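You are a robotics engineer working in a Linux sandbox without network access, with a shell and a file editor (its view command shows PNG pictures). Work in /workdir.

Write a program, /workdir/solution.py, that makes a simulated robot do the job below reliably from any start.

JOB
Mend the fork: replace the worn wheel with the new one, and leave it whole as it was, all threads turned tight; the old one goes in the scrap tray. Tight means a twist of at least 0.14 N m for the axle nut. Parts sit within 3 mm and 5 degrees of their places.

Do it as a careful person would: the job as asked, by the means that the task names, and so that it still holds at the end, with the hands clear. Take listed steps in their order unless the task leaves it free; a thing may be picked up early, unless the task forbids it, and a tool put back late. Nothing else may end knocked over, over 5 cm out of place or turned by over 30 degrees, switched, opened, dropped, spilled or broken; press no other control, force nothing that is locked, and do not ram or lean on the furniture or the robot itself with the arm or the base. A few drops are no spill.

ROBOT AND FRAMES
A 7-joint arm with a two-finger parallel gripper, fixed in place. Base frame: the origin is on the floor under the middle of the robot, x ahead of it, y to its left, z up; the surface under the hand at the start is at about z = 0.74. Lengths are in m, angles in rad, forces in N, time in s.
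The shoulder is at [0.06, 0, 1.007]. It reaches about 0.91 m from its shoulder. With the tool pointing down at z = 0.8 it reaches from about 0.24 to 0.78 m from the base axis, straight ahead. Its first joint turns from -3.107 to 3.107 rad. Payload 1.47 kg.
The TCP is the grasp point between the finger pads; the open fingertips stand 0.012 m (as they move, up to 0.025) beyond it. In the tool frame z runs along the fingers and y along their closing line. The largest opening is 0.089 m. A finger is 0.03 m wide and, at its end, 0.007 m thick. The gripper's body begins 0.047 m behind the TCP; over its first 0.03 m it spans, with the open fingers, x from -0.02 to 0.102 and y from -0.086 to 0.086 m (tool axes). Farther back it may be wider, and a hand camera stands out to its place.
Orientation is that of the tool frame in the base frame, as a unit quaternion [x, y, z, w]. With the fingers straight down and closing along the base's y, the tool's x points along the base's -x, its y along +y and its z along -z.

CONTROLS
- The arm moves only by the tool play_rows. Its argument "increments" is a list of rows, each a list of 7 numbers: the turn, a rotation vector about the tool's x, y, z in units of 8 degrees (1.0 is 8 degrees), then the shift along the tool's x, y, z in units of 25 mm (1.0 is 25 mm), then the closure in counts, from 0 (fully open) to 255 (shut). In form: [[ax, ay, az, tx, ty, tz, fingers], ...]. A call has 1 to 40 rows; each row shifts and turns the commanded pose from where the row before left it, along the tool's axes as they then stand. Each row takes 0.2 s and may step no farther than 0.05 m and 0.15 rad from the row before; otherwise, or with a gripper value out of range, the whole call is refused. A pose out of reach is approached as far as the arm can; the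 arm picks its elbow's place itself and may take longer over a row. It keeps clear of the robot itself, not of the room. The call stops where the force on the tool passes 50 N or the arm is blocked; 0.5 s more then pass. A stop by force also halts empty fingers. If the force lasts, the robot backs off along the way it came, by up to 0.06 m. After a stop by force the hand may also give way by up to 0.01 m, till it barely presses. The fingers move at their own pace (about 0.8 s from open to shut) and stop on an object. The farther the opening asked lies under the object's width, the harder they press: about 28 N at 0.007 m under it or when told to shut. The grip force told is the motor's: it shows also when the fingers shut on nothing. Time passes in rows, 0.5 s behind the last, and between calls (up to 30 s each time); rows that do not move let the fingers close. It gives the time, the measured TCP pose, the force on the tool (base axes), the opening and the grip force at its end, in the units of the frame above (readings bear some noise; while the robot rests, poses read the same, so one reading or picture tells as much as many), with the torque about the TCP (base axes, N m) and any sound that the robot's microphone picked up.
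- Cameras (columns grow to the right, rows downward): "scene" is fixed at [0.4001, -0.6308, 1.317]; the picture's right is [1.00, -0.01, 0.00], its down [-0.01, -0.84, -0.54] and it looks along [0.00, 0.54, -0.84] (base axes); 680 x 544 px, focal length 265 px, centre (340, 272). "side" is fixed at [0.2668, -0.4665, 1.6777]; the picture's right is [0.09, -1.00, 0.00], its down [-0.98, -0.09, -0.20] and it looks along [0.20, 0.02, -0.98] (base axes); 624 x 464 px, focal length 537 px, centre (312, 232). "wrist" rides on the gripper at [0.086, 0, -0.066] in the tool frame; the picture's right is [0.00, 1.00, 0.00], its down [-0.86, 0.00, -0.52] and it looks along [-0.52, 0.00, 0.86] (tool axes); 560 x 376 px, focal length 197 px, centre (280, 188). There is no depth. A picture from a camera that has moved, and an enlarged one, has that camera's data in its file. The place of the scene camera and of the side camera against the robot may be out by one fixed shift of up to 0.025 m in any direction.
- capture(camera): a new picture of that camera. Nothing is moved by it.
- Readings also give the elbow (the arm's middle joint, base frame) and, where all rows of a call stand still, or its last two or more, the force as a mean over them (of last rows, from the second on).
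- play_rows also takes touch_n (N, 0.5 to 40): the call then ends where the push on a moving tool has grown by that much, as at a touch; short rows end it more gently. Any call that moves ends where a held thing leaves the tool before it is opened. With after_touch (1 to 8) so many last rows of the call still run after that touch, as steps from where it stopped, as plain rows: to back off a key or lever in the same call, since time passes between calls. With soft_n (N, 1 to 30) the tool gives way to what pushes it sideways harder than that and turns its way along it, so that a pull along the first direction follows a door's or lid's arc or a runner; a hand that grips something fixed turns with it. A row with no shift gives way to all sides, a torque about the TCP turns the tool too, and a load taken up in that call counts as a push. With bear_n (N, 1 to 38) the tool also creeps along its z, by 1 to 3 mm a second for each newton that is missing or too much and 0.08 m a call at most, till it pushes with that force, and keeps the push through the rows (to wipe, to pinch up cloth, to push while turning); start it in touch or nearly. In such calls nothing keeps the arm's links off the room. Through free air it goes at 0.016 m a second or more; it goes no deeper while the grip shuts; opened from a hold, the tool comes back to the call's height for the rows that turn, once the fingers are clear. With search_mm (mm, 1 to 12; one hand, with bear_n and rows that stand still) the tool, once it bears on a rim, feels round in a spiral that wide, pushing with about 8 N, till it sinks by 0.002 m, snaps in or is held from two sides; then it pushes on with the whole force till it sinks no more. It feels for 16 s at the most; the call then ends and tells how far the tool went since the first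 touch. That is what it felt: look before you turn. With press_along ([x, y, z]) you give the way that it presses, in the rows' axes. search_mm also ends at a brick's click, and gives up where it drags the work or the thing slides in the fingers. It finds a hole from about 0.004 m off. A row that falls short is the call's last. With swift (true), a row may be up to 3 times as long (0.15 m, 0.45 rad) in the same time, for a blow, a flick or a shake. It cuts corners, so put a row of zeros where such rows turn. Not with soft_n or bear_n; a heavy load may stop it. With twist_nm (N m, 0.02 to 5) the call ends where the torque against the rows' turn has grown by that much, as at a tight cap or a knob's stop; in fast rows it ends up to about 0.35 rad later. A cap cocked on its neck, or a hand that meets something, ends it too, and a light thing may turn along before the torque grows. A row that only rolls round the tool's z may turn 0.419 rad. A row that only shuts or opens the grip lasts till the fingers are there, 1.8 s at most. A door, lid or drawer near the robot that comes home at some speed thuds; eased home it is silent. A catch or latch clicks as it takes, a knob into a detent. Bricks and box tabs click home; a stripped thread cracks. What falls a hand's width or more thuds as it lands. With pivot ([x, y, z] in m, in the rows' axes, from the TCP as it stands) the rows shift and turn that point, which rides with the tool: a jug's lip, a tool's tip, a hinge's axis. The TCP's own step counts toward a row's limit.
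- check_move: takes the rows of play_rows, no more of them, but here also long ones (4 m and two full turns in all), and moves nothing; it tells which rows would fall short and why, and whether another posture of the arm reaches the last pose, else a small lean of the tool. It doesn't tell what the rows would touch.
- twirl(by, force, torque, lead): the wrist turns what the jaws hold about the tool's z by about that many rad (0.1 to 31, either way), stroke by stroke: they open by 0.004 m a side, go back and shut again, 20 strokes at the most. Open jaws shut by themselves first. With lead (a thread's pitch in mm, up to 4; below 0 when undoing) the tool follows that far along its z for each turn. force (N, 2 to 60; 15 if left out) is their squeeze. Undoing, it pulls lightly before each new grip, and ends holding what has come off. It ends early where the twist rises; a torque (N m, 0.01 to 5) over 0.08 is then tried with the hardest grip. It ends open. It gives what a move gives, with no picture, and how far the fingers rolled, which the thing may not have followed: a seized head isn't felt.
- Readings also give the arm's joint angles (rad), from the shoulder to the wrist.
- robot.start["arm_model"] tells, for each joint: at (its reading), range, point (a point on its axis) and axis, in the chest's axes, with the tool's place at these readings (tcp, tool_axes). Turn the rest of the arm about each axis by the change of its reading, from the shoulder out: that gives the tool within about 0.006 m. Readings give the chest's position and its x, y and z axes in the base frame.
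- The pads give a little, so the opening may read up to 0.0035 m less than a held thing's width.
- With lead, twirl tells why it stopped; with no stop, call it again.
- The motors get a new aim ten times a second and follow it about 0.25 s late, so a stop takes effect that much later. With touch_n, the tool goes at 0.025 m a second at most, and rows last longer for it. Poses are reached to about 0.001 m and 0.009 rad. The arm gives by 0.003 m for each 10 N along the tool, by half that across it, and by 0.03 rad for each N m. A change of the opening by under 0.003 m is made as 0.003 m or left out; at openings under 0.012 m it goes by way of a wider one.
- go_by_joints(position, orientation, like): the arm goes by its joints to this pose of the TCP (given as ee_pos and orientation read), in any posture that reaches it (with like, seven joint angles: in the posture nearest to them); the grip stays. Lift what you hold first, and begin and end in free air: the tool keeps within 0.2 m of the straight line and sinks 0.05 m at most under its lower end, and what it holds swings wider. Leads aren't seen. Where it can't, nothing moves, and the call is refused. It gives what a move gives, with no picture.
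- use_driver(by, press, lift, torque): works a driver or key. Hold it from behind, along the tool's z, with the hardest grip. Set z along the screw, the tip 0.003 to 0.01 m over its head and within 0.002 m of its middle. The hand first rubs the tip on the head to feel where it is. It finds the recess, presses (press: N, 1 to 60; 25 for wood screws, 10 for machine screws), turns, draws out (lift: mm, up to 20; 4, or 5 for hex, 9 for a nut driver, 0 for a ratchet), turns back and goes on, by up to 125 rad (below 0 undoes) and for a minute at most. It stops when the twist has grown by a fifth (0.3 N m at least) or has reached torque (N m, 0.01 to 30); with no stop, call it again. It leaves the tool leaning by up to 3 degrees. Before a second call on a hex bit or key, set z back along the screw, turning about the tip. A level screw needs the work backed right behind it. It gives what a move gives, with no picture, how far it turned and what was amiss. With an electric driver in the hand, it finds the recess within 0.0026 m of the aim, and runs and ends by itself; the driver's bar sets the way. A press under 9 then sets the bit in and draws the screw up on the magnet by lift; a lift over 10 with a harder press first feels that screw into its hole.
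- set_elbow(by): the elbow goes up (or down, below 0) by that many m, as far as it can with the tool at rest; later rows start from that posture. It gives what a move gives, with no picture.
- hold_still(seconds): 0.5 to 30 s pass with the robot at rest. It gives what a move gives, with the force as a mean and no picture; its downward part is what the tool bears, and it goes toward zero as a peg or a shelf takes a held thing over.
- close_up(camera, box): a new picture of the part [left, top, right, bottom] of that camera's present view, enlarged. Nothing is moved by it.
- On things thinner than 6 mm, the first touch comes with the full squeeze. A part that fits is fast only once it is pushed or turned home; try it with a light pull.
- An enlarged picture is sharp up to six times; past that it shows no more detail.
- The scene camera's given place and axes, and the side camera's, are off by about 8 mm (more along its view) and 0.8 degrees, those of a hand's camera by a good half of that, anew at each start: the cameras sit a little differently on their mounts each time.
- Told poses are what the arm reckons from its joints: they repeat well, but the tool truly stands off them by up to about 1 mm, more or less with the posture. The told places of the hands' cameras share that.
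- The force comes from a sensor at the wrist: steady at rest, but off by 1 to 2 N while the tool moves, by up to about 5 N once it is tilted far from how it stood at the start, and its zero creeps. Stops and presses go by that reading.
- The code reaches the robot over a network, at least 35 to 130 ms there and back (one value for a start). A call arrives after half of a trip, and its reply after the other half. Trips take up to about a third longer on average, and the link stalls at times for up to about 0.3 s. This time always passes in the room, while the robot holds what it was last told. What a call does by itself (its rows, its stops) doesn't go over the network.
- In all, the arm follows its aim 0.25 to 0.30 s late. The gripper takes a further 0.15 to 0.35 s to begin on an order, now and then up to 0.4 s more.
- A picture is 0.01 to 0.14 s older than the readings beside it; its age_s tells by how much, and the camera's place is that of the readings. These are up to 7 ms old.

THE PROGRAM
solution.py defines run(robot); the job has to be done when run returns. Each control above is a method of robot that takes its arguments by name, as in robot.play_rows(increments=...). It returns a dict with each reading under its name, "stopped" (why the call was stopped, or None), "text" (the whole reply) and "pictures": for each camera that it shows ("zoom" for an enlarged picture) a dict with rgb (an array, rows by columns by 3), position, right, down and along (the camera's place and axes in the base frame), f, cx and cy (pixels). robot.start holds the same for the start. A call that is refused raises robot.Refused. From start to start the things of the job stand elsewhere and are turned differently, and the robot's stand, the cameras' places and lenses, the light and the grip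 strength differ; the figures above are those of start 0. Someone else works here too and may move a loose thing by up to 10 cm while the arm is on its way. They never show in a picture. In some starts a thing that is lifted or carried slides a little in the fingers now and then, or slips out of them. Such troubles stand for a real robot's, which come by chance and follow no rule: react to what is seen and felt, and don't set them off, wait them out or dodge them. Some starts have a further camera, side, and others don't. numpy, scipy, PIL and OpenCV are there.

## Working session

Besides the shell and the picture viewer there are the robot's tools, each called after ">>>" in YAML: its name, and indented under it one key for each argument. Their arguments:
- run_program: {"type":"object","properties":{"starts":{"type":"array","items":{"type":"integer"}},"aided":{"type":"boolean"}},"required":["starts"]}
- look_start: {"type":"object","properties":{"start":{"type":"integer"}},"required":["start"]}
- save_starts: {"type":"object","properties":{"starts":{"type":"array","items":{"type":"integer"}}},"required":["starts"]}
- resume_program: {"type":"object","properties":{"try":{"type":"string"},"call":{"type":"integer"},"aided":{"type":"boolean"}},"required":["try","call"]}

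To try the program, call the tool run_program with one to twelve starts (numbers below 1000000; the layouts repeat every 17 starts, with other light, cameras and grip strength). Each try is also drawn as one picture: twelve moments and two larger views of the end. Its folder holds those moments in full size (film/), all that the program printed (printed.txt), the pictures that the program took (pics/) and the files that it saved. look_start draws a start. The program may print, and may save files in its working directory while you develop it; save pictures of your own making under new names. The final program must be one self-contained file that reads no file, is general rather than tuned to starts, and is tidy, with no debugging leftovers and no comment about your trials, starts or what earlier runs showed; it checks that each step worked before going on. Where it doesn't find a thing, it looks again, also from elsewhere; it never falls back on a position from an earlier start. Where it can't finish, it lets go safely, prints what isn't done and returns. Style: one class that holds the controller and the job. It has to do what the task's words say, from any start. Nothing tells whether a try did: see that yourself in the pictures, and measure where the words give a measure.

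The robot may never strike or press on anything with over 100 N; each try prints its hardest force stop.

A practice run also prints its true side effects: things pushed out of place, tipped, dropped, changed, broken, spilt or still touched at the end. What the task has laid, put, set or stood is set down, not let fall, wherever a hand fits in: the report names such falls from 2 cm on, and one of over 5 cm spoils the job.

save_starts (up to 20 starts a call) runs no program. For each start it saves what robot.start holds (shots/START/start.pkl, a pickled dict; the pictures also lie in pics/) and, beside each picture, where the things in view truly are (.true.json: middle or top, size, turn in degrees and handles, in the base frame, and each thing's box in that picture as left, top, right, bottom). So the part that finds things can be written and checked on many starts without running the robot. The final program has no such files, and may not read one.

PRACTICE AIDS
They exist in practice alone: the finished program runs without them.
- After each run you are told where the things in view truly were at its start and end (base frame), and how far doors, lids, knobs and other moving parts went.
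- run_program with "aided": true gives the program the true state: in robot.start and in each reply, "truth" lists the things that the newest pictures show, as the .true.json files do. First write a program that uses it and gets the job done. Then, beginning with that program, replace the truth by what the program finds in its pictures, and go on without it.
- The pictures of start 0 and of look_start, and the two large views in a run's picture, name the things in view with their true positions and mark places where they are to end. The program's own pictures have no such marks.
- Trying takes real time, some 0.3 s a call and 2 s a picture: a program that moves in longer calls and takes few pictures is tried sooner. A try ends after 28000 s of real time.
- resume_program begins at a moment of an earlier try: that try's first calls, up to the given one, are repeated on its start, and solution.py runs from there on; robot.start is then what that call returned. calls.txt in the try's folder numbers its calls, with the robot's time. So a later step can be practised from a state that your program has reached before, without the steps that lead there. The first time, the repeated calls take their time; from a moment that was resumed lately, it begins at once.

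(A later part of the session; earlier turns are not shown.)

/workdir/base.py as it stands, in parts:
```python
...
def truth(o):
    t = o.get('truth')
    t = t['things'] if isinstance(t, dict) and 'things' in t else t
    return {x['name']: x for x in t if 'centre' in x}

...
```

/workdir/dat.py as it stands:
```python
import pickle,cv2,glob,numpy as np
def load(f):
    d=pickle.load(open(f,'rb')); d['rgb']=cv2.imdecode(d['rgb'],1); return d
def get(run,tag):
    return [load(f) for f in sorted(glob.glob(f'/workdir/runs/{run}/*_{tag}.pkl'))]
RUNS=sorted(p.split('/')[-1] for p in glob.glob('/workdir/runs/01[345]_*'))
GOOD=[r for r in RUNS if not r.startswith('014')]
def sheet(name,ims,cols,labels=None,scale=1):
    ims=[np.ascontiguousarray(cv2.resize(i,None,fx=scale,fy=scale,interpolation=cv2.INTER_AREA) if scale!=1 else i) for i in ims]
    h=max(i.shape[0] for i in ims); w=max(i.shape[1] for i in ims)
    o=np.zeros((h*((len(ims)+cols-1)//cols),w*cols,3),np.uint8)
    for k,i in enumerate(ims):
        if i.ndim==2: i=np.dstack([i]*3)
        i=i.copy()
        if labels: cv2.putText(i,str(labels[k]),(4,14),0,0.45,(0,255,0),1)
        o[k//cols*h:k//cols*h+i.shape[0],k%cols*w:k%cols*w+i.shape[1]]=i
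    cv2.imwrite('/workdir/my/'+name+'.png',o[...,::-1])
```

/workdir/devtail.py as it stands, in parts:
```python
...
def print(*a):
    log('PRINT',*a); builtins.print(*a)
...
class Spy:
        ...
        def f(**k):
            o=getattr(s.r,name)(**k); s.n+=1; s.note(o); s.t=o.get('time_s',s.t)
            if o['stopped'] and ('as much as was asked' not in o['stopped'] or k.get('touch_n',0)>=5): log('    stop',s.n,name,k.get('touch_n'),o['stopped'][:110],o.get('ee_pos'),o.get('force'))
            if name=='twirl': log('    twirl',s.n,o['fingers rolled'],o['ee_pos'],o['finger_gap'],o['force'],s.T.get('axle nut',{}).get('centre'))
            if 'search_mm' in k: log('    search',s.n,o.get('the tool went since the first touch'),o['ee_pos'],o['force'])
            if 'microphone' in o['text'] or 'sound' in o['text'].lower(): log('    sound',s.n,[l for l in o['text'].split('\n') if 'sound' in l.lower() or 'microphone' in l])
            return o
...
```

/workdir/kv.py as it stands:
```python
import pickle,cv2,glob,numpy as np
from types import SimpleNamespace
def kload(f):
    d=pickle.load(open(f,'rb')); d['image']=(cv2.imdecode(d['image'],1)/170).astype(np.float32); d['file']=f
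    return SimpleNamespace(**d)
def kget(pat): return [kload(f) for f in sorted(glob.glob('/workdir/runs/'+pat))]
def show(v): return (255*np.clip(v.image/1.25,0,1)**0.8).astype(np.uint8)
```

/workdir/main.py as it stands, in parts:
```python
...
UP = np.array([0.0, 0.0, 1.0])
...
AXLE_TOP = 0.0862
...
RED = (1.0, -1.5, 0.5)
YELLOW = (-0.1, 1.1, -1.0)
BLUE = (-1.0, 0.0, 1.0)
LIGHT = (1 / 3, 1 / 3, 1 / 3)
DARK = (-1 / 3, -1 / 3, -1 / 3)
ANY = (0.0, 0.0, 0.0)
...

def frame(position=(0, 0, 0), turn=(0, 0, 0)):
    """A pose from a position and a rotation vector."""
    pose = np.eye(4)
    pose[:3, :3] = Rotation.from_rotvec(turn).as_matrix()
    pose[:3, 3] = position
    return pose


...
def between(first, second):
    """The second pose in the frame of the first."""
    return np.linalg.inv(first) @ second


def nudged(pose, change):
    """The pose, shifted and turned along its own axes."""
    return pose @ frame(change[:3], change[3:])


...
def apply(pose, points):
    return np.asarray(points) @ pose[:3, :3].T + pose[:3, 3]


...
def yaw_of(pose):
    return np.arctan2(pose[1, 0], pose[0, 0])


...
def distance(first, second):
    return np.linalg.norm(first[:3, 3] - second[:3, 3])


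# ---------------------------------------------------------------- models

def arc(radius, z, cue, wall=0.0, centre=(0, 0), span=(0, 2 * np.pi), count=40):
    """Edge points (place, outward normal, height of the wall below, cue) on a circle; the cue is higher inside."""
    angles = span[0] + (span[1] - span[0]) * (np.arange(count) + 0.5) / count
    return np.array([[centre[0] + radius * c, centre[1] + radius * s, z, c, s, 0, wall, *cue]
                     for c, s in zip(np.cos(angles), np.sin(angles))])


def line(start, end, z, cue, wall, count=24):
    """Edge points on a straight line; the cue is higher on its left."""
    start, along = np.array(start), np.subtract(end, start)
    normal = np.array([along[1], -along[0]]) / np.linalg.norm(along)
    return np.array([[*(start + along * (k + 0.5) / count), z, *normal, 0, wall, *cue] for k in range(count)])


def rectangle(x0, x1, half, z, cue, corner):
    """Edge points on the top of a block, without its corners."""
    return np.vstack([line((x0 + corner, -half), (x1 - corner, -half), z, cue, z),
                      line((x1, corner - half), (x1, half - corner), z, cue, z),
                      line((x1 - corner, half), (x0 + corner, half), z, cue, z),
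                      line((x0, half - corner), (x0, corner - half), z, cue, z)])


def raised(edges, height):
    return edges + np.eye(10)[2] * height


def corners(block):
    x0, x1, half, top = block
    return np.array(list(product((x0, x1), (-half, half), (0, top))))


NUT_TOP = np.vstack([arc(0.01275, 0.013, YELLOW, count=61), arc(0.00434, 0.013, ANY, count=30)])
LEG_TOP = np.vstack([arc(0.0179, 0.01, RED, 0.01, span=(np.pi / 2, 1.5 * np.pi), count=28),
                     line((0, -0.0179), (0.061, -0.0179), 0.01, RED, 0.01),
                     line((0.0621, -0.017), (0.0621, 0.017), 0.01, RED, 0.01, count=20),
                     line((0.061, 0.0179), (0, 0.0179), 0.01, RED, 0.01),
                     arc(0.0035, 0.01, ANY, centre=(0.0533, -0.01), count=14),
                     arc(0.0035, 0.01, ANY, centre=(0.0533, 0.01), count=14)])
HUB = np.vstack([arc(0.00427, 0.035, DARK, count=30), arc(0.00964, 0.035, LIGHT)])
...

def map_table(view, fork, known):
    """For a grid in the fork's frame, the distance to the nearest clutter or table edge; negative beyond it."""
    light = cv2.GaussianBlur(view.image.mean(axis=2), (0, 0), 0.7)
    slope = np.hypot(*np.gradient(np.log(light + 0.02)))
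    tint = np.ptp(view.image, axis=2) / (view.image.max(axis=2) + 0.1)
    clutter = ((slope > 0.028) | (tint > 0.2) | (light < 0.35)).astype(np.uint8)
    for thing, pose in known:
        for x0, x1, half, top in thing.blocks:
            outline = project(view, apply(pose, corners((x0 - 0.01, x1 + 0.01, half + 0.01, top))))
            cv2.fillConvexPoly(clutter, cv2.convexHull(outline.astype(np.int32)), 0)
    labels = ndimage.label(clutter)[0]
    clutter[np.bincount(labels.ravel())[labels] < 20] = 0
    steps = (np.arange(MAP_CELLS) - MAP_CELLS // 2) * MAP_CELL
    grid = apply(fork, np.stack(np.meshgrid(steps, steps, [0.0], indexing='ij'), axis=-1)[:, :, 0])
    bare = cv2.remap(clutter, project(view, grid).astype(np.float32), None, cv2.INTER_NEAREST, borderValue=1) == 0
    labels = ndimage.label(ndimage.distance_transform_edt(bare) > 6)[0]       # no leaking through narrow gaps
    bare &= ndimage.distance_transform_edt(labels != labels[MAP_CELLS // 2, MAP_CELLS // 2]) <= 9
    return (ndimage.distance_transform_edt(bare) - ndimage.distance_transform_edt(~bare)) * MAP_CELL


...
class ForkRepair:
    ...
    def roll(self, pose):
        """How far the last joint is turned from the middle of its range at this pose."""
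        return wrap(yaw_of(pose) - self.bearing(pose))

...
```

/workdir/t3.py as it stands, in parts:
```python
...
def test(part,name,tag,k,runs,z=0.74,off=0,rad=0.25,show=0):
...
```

View /workdir/my/m.png

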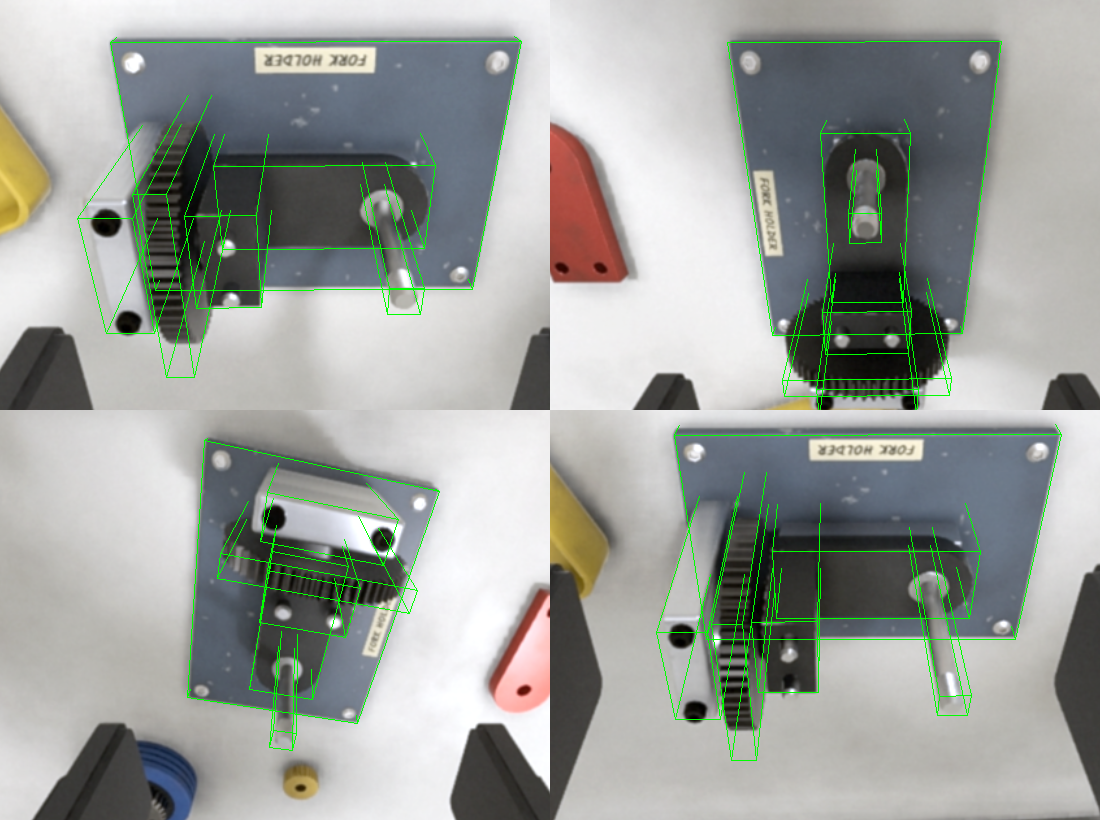

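```bash
cd /workdir && cp main.py main_v1.py && python - <<'E'
src=open('main.py').read()
a=src.index('# ---------------------------------------------------------------- models')
b=src.index('def map_table(')
new='''# ---------------------------------------------------------------- models

def arc(radius, centre=(0, 0), span=(0, 2 * np.pi), count=40):
    """Points on a circle, each with its outward normal."""
    angles = span[0] + (span[1] - span[0]) * (np.arange(count) + 0.5) / count
    normals = np.column_stack([np.cos(angles), np.sin(angles)])
    return np.hstack([centre + radius * normals, normals])


def line(start, end, count=24):
    """Points on a line that has the inside on its left, each with its outward normal."""
    normal = np.subtract(end, start)[::-1] * (1, -1)
    return np.array([[*point, *normal / np.linalg.norm(normal)] for point in np.linspace(start, end, count)])


def rectangle(x0, x1, half, corner):
    return np.vstack([line((x0 + corner, -half), (x1 - corner, -half)), line((x1, corner - half), (x1, half - corner)),
                      line((x1 - corner, half), (x0 + corner, half)), line((x0, half - corner), (x0, corner - half))])


def edge(curve, z, cue, face=1, wall=0.0, steepest=1.0):
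    """A curve on a top (face 1) or bottom (face -1), inside which the colour cue is higher. Without a wall it is
    a mark that shows with its face; with one it is part of the outline, in views no steeper than this sine."""
    zeros = np.zeros((len(curve), 1))
    return SimpleNamespace(points=np.hstack([curve[:, :2], zeros + z]), normals=np.hstack([curve[:, 2:], zeros]),
                           cue=cue, face=face, wall=wall, steepest=steepest)


def prism(curve, bottom, top, cue):
    return [edge(curve, z, cue, face, (top - bottom) / 2) for z, face in ((top, 1), (bottom, -1))]


def leg_edges(foot):
    outline = np.vstack([arc(0.0179, span=(np.pi / 2, 1.5 * np.pi), count=28), line((0, -0.0179), (0.0615, -0.0179)),
                         line((0.0621, -0.0173), (0.0621, 0.0173), 20), line((0.0615, 0.0179), (0, 0.0179))])
    holes = np.vstack([arc(0.0035, (0.0533, y), count=14) for y in (-0.01, 0.01)])
    return prism(outline, foot, foot + 0.01, RED) + [edge(holes, foot + 0.01, ANY), edge(holes, foot, ANY, -1)]


def wheel_edges(tyre_cue, core_cue):
    core, bore = arc(0.027, count=50), arc(0.00427, count=30)
    return prism(arc(0.03785, count=50), 0.0014, 0.0224, tyre_cue) + [
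        edge(core, 0.0238, core_cue), edge(bore, 0.035, DARK), edge(arc(0.00964), 0.035, LIGHT),
        edge(core, 0.0, core_cue, -1), edge(bore, 0.0, DARK, -1), edge(arc(0.0205), 0.0345, ANY, 1, 0.001, 0.4)]


def turns(yaws, pitches=(0,), rolls=(0,)):
    """Orientations to try in a search: so many yaws, with each of these pitches and rolls in degrees."""
    angles = product(np.arange(yaws) * 360 / yaws, pitches, rolls)
    return [frame(turn=turn) for turn in Rotation.from_euler('ZYX', list(angles), degrees=True).as_rotvec()]


def model(name, edges, **facts):
    """A thing's description. middle: the point it is searched by; ring: the radius round it at which colour passes
    the test; grid, rests, leans: steps and orientations of the search; blocks: its bulk, as x from, x to, half width
    and top; pinches: the ways to grip it, as centre, turn of the closing line from y, and width, the usual one first;
    seat: the height of its foot in the fork."""
    return SimpleNamespace(name=name, edges=edges, points=np.vstack([each.points for each in edges]), **facts)


def tinted(cue):
    return lambda rgb: rgb @ cue > 0.25 * (rgb.max(axis=-1) + 0.1)


BY_FACES, BY_ENDS = (np.pi / 2, 0, 0), (0, 0, np.pi / 2)
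ROUND = dict(round=True, rests=turns(1, (0, 180)) + turns(24, (90,)), leans=turns(18, (22, 45, 67, 113, 135, 158)))
WHEEL = dict(ROUND, middle=(0, 0, 0.012), grid=0.004, blocks=[(-0.038, 0.038, 0.038, 0.035)], seat=0.031,
             pinches=[((0, 0, 0.012), (0, 0, 0), 0.0756), ((0, 0, 0.0175), BY_FACES, 0.035)])

NUT = model('axle nut', prism(arc(0.01275, count=61), 0.0025, 0.013, YELLOW) + [
    edge(arc(0.00434, count=30), 0.013, ANY), edge(arc(0.00434, count=30), 0.0, ANY, -1),
    edge(arc(0.0073, count=30), 0.0, ANY, -1), edge(arc(0.0073, count=30), 0.0, YELLOW, -1, 0.001, 0.25)],
    middle=(0, 0, 0.00775), ring=0.0085, test=tinted(YELLOW), grid=0.0015, blocks=[(-0.013, 0.013, 0.013, 0.013)],
    pinches=[((0, 0, 0.00775), (0, 0, 0), 0.0257), ((0, 0, 0.0065), BY_FACES, 0.013)], seat=0.077, **ROUND)
LEG = model('fork leg', leg_edges(0.0) + [edge(arc(0.00453, count=20), z, ANY, face) for z, face in ((0.01, 1), (0, -1))],
            middle=(0.022, 0, 0.005), ring=0.008, test=tinted(RED), grid=0.003, round=False,
            rests=turns(48, rolls=(0, 90)), leans=turns(24, (-40, -20, 0, 20, 40), (-60, -30, 0, 30, 60, 90)),
            blocks=[(-0.018, 0.062, 0.018, 0.01)], seat=0.067,
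            pinches=[((0.024, 0, 0.005), (0, 0, 0), 0.036), ((0.024, 0, 0.005), BY_FACES, 0.01),
                     ((0.022, 0, 0.005), BY_ENDS, 0.0796)])
NEW = model('new wheel', wheel_edges(BLUE, np.negative(BLUE)), ring=0.03, test=tinted(BLUE), **WHEEL)
OLD = model('worn wheel', wheel_edges(ANY, DARK), ring=0.022, test=lambda rgb: rgb.max(axis=-1) < 0.55, **WHEEL)
TRAY = model('scrap tray', prism(rectangle(-0.0565, 0.0565, 0.0673, 0.014), 0.0, 0.0275, YELLOW),
             middle=(0, 0, 0.02), ring=0.048, test=tinted(YELLOW), grid=0.005, round=False, rests=turns(72)[:36],
             leans=[], blocks=[(-0.0575, 0.0575, 0.0675, 0.028)])
FORK = model('fork', prism(rectangle(-0.049, 0.0992, 0.0555, 0.002), 0.0, 0.0074, DARK) + leg_edges(LEG.seat) + [
    edge(arc(0.01275, count=61), NUT.seat + 0.013, YELLOW), edge(arc(0.00434, count=30), NUT.seat + 0.013, ANY)],
    middle=(0.038, 0, 0.077), ring=0.008, test=tinted(RED), grid=0.003, round=False, rests=turns(72),
    blocks=[(-0.049, 0.099, 0.056, 0.008), (-0.018, 0.062, 0.018, 0.031), (-0.005, 0.005, 0.005, AXLE_TOP),
            (0.044, 0.096, 0.024, 0.075), (0.066, 0.075, 0.034, 0.083)])


def corners(block):
    x0, x1, half, top = block
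    return np.array(list(product((x0, x1), (-half, half), (0, top))))


def lowest(thing, pose):
    return apply(pose, thing.points)[:, 2].min()


def turned_over(part, pose):
    return pose @ frame(part.middle, (np.pi, 0, 0)) @ frame(np.negative(part.middle))


def showing(thing, eye):
    """The edge points that show from an eye in the thing's frame, as rows of place, outward way and cue."""
    rows = []
    for each in thing.edges:
        points, rays = each.points, unit(eye - each.points)
        slope, facing = rays[:, 2], np.sum(rays * each.normals, axis=1)
        ways = each.normals * np.abs(slope)[:, None] - np.outer(np.sign(slope) * facing, UP)
        if not each.wall:
            shown = each.face * slope > 0.25
        else:
            shown = ((each.face * slope > 0) != (facing > 0)) & (np.abs(slope) <= each.steepest)
            for k in np.flatnonzero((facing * np.roll(facing, 1) < 0) & (np.abs(slope) < 0.6)):     # the wall's ends
                way = np.array([-rays[k, 1], rays[k, 0], 0])
                way *= np.sign(way @ (each.normals[k] + each.normals[k - 1]))
                rows += [[[*(points[k] - each.face * down * UP), *way, *each.cue]]
                         for down in np.arange(0.0015, each.wall, 0.0015)]
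        rows.append(np.hstack([points, ways, np.tile(each.cue, (len(points), 1))])[shown])
    rows = np.vstack(rows)
    rows[:, 3:6] = unit(rows[:, 3:6])
    return rows


def tips_at(gap):
    """How far the fingertips stand beyond the TCP."""
    return 0.0254 - 2.75 * (gap - 0.02) ** 2


def hand_points(gap):
    """Points on the fingers and under the gripper's body, in the tool frame."""
    sections = ((0.0, tips_at(gap)), (0.007, tips_at(gap)), (0.014, 0.0), (0.03, -0.025))
    fingers = [(x, side * (gap / 2 + out), z) for x, side, (out, z) in product((-0.015, 0, 0.015), (-1, 1), sections)]
    return np.array(fingers + list(product(np.linspace(-0.02, 0.11, 12), np.linspace(-0.086, 0.086, 15), [-0.047])))


# ---------------------------------------------------------------- pictures

def white_of(picture):
    """The colour of the bright, nearly grey surfaces that fill much of a wide picture."""
    pixels = picture['rgb'][::4, ::4].reshape(-1, 3) + 1.0
    pixels = pixels[pixels.sum(axis=1) >= np.median(pixels.sum(axis=1))]
    tint = np.ptp(pixels, axis=1) / pixels.max(axis=1)
    return np.median(pixels[tint <= np.quantile(tint, 0.7)], axis=0)


def make_view(picture, white, correction=np.eye(4)):
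    told = np.eye(4)
    told[:3] = np.column_stack([picture[key] for key in ('right', 'down', 'along', 'position')])
    image = cv2.GaussianBlur((picture['rgb'] / white).astype(np.float32), (0, 0), 0.7)
    return SimpleNamespace(image=image, told=told, pose=told @ correction, f=picture['f'],
                           centre=np.array([picture['cx'], picture['cy']]) - 0.5)


def project(view, points):
    local = (points - view.pose[:3, 3]) @ view.pose[:3, :3]
    return view.centre + view.f * local[..., :2] / np.maximum(local[..., 2:], 1e-3)


def colours(view, points):
    """The colours that show at a grid of points; NaN outside the picture."""
    return cv2.remap(view.image, project(view, points).astype(np.float32), None, cv2.INTER_LINEAR,
                     borderMode=cv2.BORDER_CONSTANT, borderValue=(np.nan,) * 3)


def contrast(cues, inner, outer):
    """How much each edge's cue falls from the inner colours to the outer ones (edges by samples by 3)."""
    step = inner - outer
    signed = np.einsum('nkc,nc->nk', step, cues)
    return np.where(cues.any(axis=1)[:, None], signed, np.linalg.norm(step, axis=2) / 1.7)


def seek(thing, view, around, radius, orientations):
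    """Likely poses, each with a score, of a thing that rests near a point and at its height; best first."""
    steps = np.arange(-radius, radius, thing.grid)
    places = np.stack(np.meshgrid(steps, steps, [0.0]), axis=-1).reshape(-1, 3)
    places = around + thing.middle[2] * UP + places[np.linalg.norm(places, axis=1) <= radius]
    ring = edge(arc(thing.ring, count=12), 0, ANY).points
    places = np.concatenate([some[thing.test(colours(view, some[:, None] + ring)).mean(axis=1) > 0.3]
                             for some in np.array_split(places, len(places) // 30000 + 1)])
    eye, tiles, found = view.pose[:3, 3], np.round((places[:, :2] - around[:2]) / 0.1) @ (1, 1000), []
    for tile, turn in product(np.unique(tiles), orientations):
        pose = turn @ frame(np.negative(thing.middle))
        rays = places[tiles == tile] - eye
        middles = eye + rays * (around[2] - lowest(thing, pose) - eye[2]) / rays[:, 2:]
        rows = showing(thing, apply(np.linalg.inv(pose), eye - middles.mean(axis=0)))[::3]
        inner, outer = (colours(view, apply(pose, rows[:, :3] + side * thing.grid * rows[:, 3:6])[:, None] + middles)
                        for side in (-1, 1))
        step = contrast(rows[:, 6:], inner, outer) / (np.maximum(inner, outer).max(axis=2) + 0.1)
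        scores = np.clip(np.nan_to_num(step) / 0.3, -0.5, 1).mean(axis=0)
        found.append((scores.max(), frame(middles[np.argmax(scores)]) @ pose))
    return found


def likeliest(thing, found, places, each=1):
    """The best of the poses that a search found, in one list for each of the best places."""
    groups = []
    for score, pose in sorted(found, key=lambda result: -result[0]):
        middle = frame(thing.middle)
        near = [group for group in groups if distance(group[0] @ middle, pose @ middle) < 0.03]
        if score < 0.25:
            break
        if near and len(near[0]) < each:
            near[0].append(pose)
        elif not near and len(groups) < places:
            groups.append([pose])
    return groups


def match(thing, pose, view, reach):
    """Looks across each edge, within reach, for the step in colour that belongs to it."""
    rows, in_camera = showing(thing, between(pose, view.pose)[:3, 3]), between(view.pose, pose)
    points, ways = rows[:, :3], rows[:, 3:6]
    pixel = np.linalg.norm(apply(in_camera, thing.middle)) / view.f
    span = np.clip(reach / pixel, 2, 80)
    offsets = np.arange(-np.ceil(span) - 2, np.ceil(span) + 2.1, 0.5)
    profile = colours(view, apply(pose, points[:, None] + pixel * offsets[:, None] * ways[:, None]))
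    inside = np.isfinite(profile).all(axis=(1, 2))
    profile, offsets = np.nan_to_num(profile), offsets[3:-3]
    steps = contrast(rows[:, 6:], profile[:, :-4], profile[:, 4:]) / (profile.max(axis=2).mean(axis=1)[:, None] + 0.1)
    peaks = (steps[:, 1:-1] > steps[:, :-2]) & (steps[:, 1:-1] >= steps[:, 2:])
    best = np.argmax(peaks * steps[:, 1:-1] * np.exp(-(offsets / span) ** 2), axis=1)
    before, peak, after = (steps[np.arange(len(rows)), best + k] for k in range(3))
    shift = offsets[best] + 0.25 * np.clip((after - before) / (2 * peak - before - after + 1e-9), -1, 1)
    rays, ways = unit(apply(in_camera, points + pixel * shift[:, None] * ways)), ways @ in_camera[:3, :3].T
    return SimpleNamespace(points=points, planes=ways - rays * np.sum(rays * ways, axis=1, keepdims=True), pixel=pixel,
                           weights=np.clip((peak - 0.04) / 0.08, 0, 1) * inside * peaks.any(axis=1))


def misses(found, pose, view):
    """How far the edges lie from the planes of sight through the steps that were found for them."""
    return np.sum(apply(between(view.pose, pose), found.points) * found.planes, axis=1)


def settle(errors_of, weights, start, spread, tolerance):
    """Robust least squares; spread tells how far each unknown may plausibly lie from zero."""
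    values, spread = np.array(start, float), np.array(spread)
    for _ in range(4):
        errors = errors_of(values)
        slopes = np.column_stack([(errors_of(values + step) - errors) / 1e-3 for step in np.diag(spread) * 1e-3])
        trust = weights / (1 + (errors / tolerance) ** 2) ** 2 / (3 * tolerance) ** 2
        normal = slopes.T @ (slopes * trust[:, None]) + np.eye(len(values))
        values -= spread * np.linalg.solve(normal, slopes.T @ (trust * errors) + values / spread)
    return values


def fit(thing, pose, view, shift=0.005, tilt=0.04):
    """Refines a thing's pose on its edges. quality is the share of them that agree, evidence their lead in number."""
    spread = (shift, shift, shift, tilt, tilt, 1e-5 if thing.round else max(0.08, tilt))
    change = np.zeros(6)
    for reach in (max(0.004, 2 * thing.grid), 0.004, 0.0025, 0.0015, 0.001, 0.0007):
        found = match(thing, nudged(pose, change), view, reach)
        change = settle(lambda values: misses(found, nudged(pose, values), view), found.weights, change, spread,
                        max(0.4 * reach, 0.8 * found.pixel))
    pose = nudged(pose, change)
    agreeing = found.weights * (np.abs(misses(found, pose, view)) < max(0.0005, 0.2 * thing.grid, found.pixel))
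    return SimpleNamespace(pose=pose, quality=agreeing.mean(), evidence=np.sum(agreeing - 0.4))


def best_fit(thing, guesses, view, enough=1.0, **freedom):
    """The best of the fits from several guesses, or the first that is good enough."""
    best = SimpleNamespace(pose=None, quality=0.0, evidence=-np.inf)
    for guess in guesses:
        best = max(best, fit(thing, guess, view, **freedom), key=lambda result: result.evidence)
        if best.quality >= enough:
            break
    return best


def calibrate(views, poses):
    """The camera's correction and the fork's pose that agree with the fork as fitted in each view."""
    found = [match(FORK, pose, view, 0.0008) for view, pose in zip(views, poses)]
    middle = frame(np.mean([pose[:3, 3] for pose in poses], axis=0), yaw_of(poses[-1]) * UP)

    def errors_of(values):
        for view in views:
            view.pose = nudged(view.told, values[:6])
        return np.concatenate([misses(f, nudged(middle, values[6:]), view) for f, view in zip(found, views)])

    weights, values = np.concatenate([f.weights for f in found]), np.zeros(12)
    for tolerance in (0.02, 0.004, 0.001, 0.0004):
        values = settle(errors_of, weights, values, [0.008] * 3 + [0.012] * 3 + [0.01] * 3 + [1e-5, 1e-5, 0.05], tolerance)
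    agreement = np.average(np.abs(errors_of(values)) < 0.0007, weights=weights)
    return frame(values[:3], values[3:6]), nudged(middle, values[6:]), agreement


'''
src=src[:a]+new+src[b:]
src=src.replace('''def frame(position''','''def unit(vectors):
    return vectors / (np.linalg.norm(vectors, axis=-1, keepdims=True) + 1e-12)


def frame(position''',1)
open('main.py','w').write(src)
E
cat > t6.py <<'E'
from kv import *
from dat import sheet
import main as M, sys, time
from multiprocessing import Pool
cv2.setNumThreads(1)
P={'axl':(M.NUT,'axle nut'),'for':(M.LEG,'red fork leg'),'new':(M.NEW,'new wheel'),'wor':(M.OLD,'worn wheel')}
def draw(v,thing,pose):
    im=show(v).copy()
    if pose is not None:
        rows=M.showing(thing,M.between(pose,v.pose)[:3,3])
        for p in M.project(v,M.apply(pose,rows[:,:3])): cv2.circle(im,(int(p[0]+.5),int(p[1]+.5)),1,(0,255,0),-1)
    return im
def one(f):
    v=kload(f); thing,tn=P[f.split('/')[-1][4:7]]; t=v.truth[tn]; c=np.array(t['centre']); t0=time.process_time()
    around=np.array([c[0]+0.011,c[1]-0.007,v.fork[2,3]])
    found=M.seek(thing,v,around,0.05,thing.rests); t1=time.process_time()
    found+=M.seek(thing,v,around,0.05,thing.leans); t2=time.process_time()
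    g=M.likeliest(thing,found,1,12)[0]
    b=M.best_fit(thing,g,v,shift=0.008,tilt=0.2)
    alt=M.fit(thing,M.turned_over(thing,b.pose),v)
    bl=thing.blocks[0]; e=(M.apply(b.pose,[(bl[0]+bl[1])/2,0,bl[3]/2])-c)*1000
    print(f.split('/')[-1],f'q{b.quality:.2f} ev{b.evidence:.0f} alt q{alt.quality:.2f} ev{alt.evidence:.0f} tilt {np.degrees(np.arccos(b.pose[2,2])):.0f}/{t["tilt"]} low {(M.lowest(thing,b.pose)-v.fork[2,3])*1000:.1f}',np.round(e,1),f'top {max(s for s,_ in found):.2f} t {t1-t0:.1f} {t2-t1:.1f} {time.process_time()-t2:.1f}',flush=True)
    return draw(v,thing,b.pose)
if __name__=='__main__':
    fs=[f for f in sorted(glob.glob('runs/019_start0/*_z.pkl')) if 'held' not in f]
    with Pool(4) as p: ims=p.map(one,fs,1)
    sheet('m',ims[:28],4,[f.split('/')[-1] for f in fs],0.6)
E
nproc; OMP_NUM_THREADS=1 OPENBLAS_NUM_THREADS=1 python t6.py | sort
```

```text
2
107_axl1_z.pkl q0.82 ev56 alt q0.84 ev46 tilt 89/90 low 0.3 [-0.9  0.2  0.5] top 0.89 t 0.1 0.3 0.2
110_axl1_z.pkl q0.86 ev40 alt q0.49 ev7 tilt 91/90 low 1.9 [-0.3  0.6  2.1] top 0.84 t 0.1 0.2 0.2
112_axl1_z.pkl q0.96 ev58 alt q0.65 ev33 tilt 91/90 low 1.5 [-0.4  0.3  1.7] top 0.85 t 0.1 0.2 0.2
115_axl1_z.pkl q0.75 ev31 alt q0.65 ev22 tilt 63/90 low 1.4 [-0.9  0.1  2. ] top 0.83 t 0.1 0.2 0.2
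136_axl2_z.pkl q0.82 ev38 alt q0.74 ev41 tilt 4/180 low -3.2 [-0.7 -0.2 -2.8] top 0.94 t 0.1 0.3 0.2
139_axl2_z.pkl q0.75 ev32 alt q0.73 ev40 tilt 3/180 low -3.6 [-0.3 -1.  -3.3] top 0.95 t 0.1 0.3 0.2
141_axl2_z.pkl q0.86 ev41 alt q0.64 ev29 tilt 6/180 low -3.4 [-0.3  0.2 -2.7] top 0.88 t 0.1 0.4 0.2
144_axl2_z.pkl q0.70 ev27 alt q0.71 ev37 tilt 20/180 low 2.1 [-1.8 -1.1  4.2] top 0.94 t 0.1 0.3 0.2
168_for1_z.pkl q0.97 ev89 alt q0.94 ev84 tilt 90/90 low -3.0 [-1.3  1.6 -1.9] top 0.80 t 0.3 2.0 0.2
171_for1_z.pkl q0.95 ev63 alt q0.93 ev62 tilt 93/90 low -3.8 [-1.5 -4.5 -2.3] top 1.00 t 0.2 1.6 0.2
173_for1_z.pkl q0.96 ev87 alt q1.00 ev93 tilt 91/90 low -0.8 [ 0.4  0.7 -0.4] top 0.84 t 0.3 2.4 0.2
176_for1_z.pkl q0.93 ev57 alt q0.99 ev64 tilt 89/90 low -1.7 [-0.9  0.1 -1.3] top 0.93 t 0.3 2.1 0.2
197_for2_z.pkl q0.94 ev83 alt q0.90 ev79 tilt 90/90 low -3.6 [-2.1  1.5 -2.5] top 0.77 t 0.3 2.0 0.2
200_for2_z.pkl q0.91 ev55 alt q0.86 ev55 tilt 101/90 low -3.4 [ -3.3 -10.6  -2.3] top 0.89 t 0.2 1.6 0.2
202_for2_z.pkl q0.96 ev84 alt q1.00 ev90 tilt 91/90 low -1.1 [ 0.3  1.1 -0.6] top 0.98 t 0.3 2.2 0.2
205_for2_z.pkl q0.96 ev88 alt q1.00 ev94 tilt 89/90 low -2.4 [-1.5  0.3 -1.9] top 0.95 t 0.3 2.1 0.2
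229_new1_z.pkl q0.94 ev85 alt q0.62 ev47 tilt 90/90 low 0.6 [ 0.5 -0.6  0.9] top 0.82 t 0.1 0.3 0.2
232_new1_z.pkl q0.71 ev30 alt q0.58 ev17 tilt 92/90 low 1.1 [ 0.2 -0.5  1.4] top 0.99 t 0.1 0.3 0.2
234_new1_z.pkl q0.79 ev70 alt q0.64 ev37 tilt 90/90 low 0.7 [-0.  -0.2  0.9] top 0.79 t 0.1 0.3 0.2
237_new1_z.pkl q0.99 ev57 alt q0.79 ev38 tilt 92/90 low 0.5 [ 0.1 -0.5  0.8] top 0.86 t 0.1 0.3 0.2
258_new2_z.pkl q1.00 ev78 alt q0.60 ev33 tilt 180/180 low 0.1 [-0.4  0.4  1. ] top 1.00 t 0.0 0.1 0.0
261_new2_z.pkl q1.00 ev78 alt q0.59 ev33 tilt 180/180 low 0.3 [ 0.2 -0.2  1.2] top 1.00 t 0.0 0.1 0.0
263_new2_z.pkl q1.00 ev78 alt q0.59 ev33 tilt 180/180 low -0.2 [0.4 0.7 0.7] top 1.00 t 0.0 0.1 0.0
266_new2_z.pkl q0.98 ev75 alt q0.61 ev35 tilt 180/180 low -0.2 [-0.5 -0.1  0.7] top 1.00 t 0.0 0.1 0.2
358_wor1_z.pkl q0.51 ev11 alt q0.40 ev0 tilt 67/0 low 0.1 [ 13.3 -16.3  24.6] top 0.95 t 0.0 0.2 0.2
361_wor1_z.pkl q0.95 ev94 alt q0.77 ev48 tilt 0/0 low 0.8 [0.1 0.3 1.8] top 0.91 t 0.1 0.3 0.2
363_wor1_z.pkl q0.81 ev69 alt q0.60 ev26 tilt 1/0 low -0.8 [0.1 0.8 0.4] top 0.77 t 0.1 0.3 0.2
366_wor1_z.pkl q0.53 ev22 alt q0.39 ev-1 tilt 16/0 low 1.3 [ 0.3  0.9 10.8] top 0.86 t 0.0 0.2 0.2
387_wor2_z.pkl q0.44 ev4 alt q0.41 ev1 tilt 86/0 low 0.1 [ 16.8 -12.7  22.2] top 0.89 t 0.0 0.2 0.2
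390_wor2_z.pkl q0.96 ev96 alt q0.77 ev47 tilt 0/0 low 0.9 [0.1 0.6 1.9] top 0.91 t 0.1 0.3 0.2
392_wor2_z.pkl q0.76 ev47 alt q0.94 ev92 tilt 180/0 low -11.1 [  0.4   1.  -10.2] top 0.92 t 0.0 0.2 0.2
395_wor2_z.pkl q0.77 ev49 alt q0.94 ev91 tilt 180/0 low -10.3 [-0.3  0.7 -9.3] top 0.89 t 0.0 0.2 0.2
```

```bash
cd /workdir && cat > t7.py <<'E'
from t6 import *
from main import *
import itertools
vs=kget('019_start0/*axl2_z.pkl'); v1=kget('019_start0/*axl1_z.pkl')
def nut(rc,h,rb,rk=0.01275):
    return model('n', prism(arc(rk, count=61), h, 0.013, YELLOW) + [
    edge(arc(0.00434, count=30), 0.013, ANY), edge(arc(rb, count=30), 0.0, ANY, -1),
    edge(arc(rc, count=30), 0.0, ANY, -1), edge(arc(rc, count=30), 0.0, YELLOW, -1, 0.001, 0.25)],middle=NUT.middle,grid=NUT.grid,round=True)
for rc,h,rb in itertools.product((0.007,0.0075,0.008),(0.0025,0.003),(0.0043,0.0046)):
    T=nut(rc,h,rb); o=[]
    for v in vs:
        c=np.array(v.truth['axle nut']['centre']); p=frame(c,(np.pi,0,0))@frame((0,0,-0.0065))
        r=fit(T,p,v,tilt=0.02); r=fit(T,r.pose,v,tilt=0.02); o.append(f'q{r.quality:.2f} z{(lowest(T,r.pose)-v.fork[2,3])*1000:.1f}')
    print(rc,h,rb,o)
ims=[]
for v in vs:
    c=np.array(v.truth['axle nut']['centre']); p=frame(c,(np.pi,0,0))@frame((0,0,-0.0065)); r=fit(NUT,p,v,tilt=0.02)
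    f=match(NUT,r.pose,v,0.0007); im=cv2.resize(show(v),None,fx=2,fy=2); m=misses(f,r.pose,v); px=(project(v,apply(r.pose,f.points))+.5)*2
    for q,w,e in zip(px,f.weights,m): cv2.circle(im,(int(q[0]),int(q[1])),2,(0,255,0) if w>0.5 and abs(e)<0.0005 else (255,0,0) if w>0.5 else (0,0,255),-1)
    x,y=px.mean(0).astype(int); ims.append(im[y-160:y+160,x-160:x+160])
sheet('m2',ims,4)
E
python t7.py
```

```text
0.007 0.0025 0.0043 ['q0.67 z0.5', 'q0.64 z0.2', 'q0.69 z-0.4', 'q0.63 z0.5']
0.007 0.0025 0.0046 ['q0.80 z0.9', 'q0.77 z0.6', 'q0.77 z-0.2', 'q0.70 z0.3']
0.007 0.003 0.0043 ['q0.70 z1.7', 'q0.65 z1.5', 'q0.74 z0.9', 'q0.62 z0.6']
0.007 0.003 0.0046 ['q0.83 z2.0', 'q0.80 z1.6', 'q0.77 z0.8', 'q0.74 z1.2']
0.0075 0.0025 0.0043 ['q0.86 z0.4', 'q0.90 z1.0', 'q0.74 z-0.3', 'q0.78 z1.3']
0.0075 0.0025 0.0046 ['q0.91 z0.8', 'q0.90 z0.9', 'q0.82 z-0.0', 'q0.81 z0.4']
0.0075 0.003 0.0043 ['q0.90 z1.3', 'q0.93 z1.2', 'q0.82 z1.1', 'q0.79 z0.6']
0.0075 0.003 0.0046 ['q0.92 z1.6', 'q0.94 z0.7', 'q0.82 z1.1', 'q0.82 z0.8']
0.008 0.0025 0.0043 ['q0.80 z-0.6', 'q0.79 z-0.5', 'q0.78 z-0.5', 'q0.72 z-0.6']
0.008 0.0025 0.0046 ['q0.93 z0.1', 'q0.92 z-0.2', 'q0.86 z-0.8', 'q0.80 z-0.6']
0.008 0.003 0.0043 ['q0.86 z-0.2', 'q0.81 z0.9', 'q0.82 z0.9', 'q0.74 z0.3']
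0.008 0.003 0.0046 ['q0.94 z0.8', 'q0.94 z-0.3', 'q0.85 z0.1', 'q0.83 z0.1']
```

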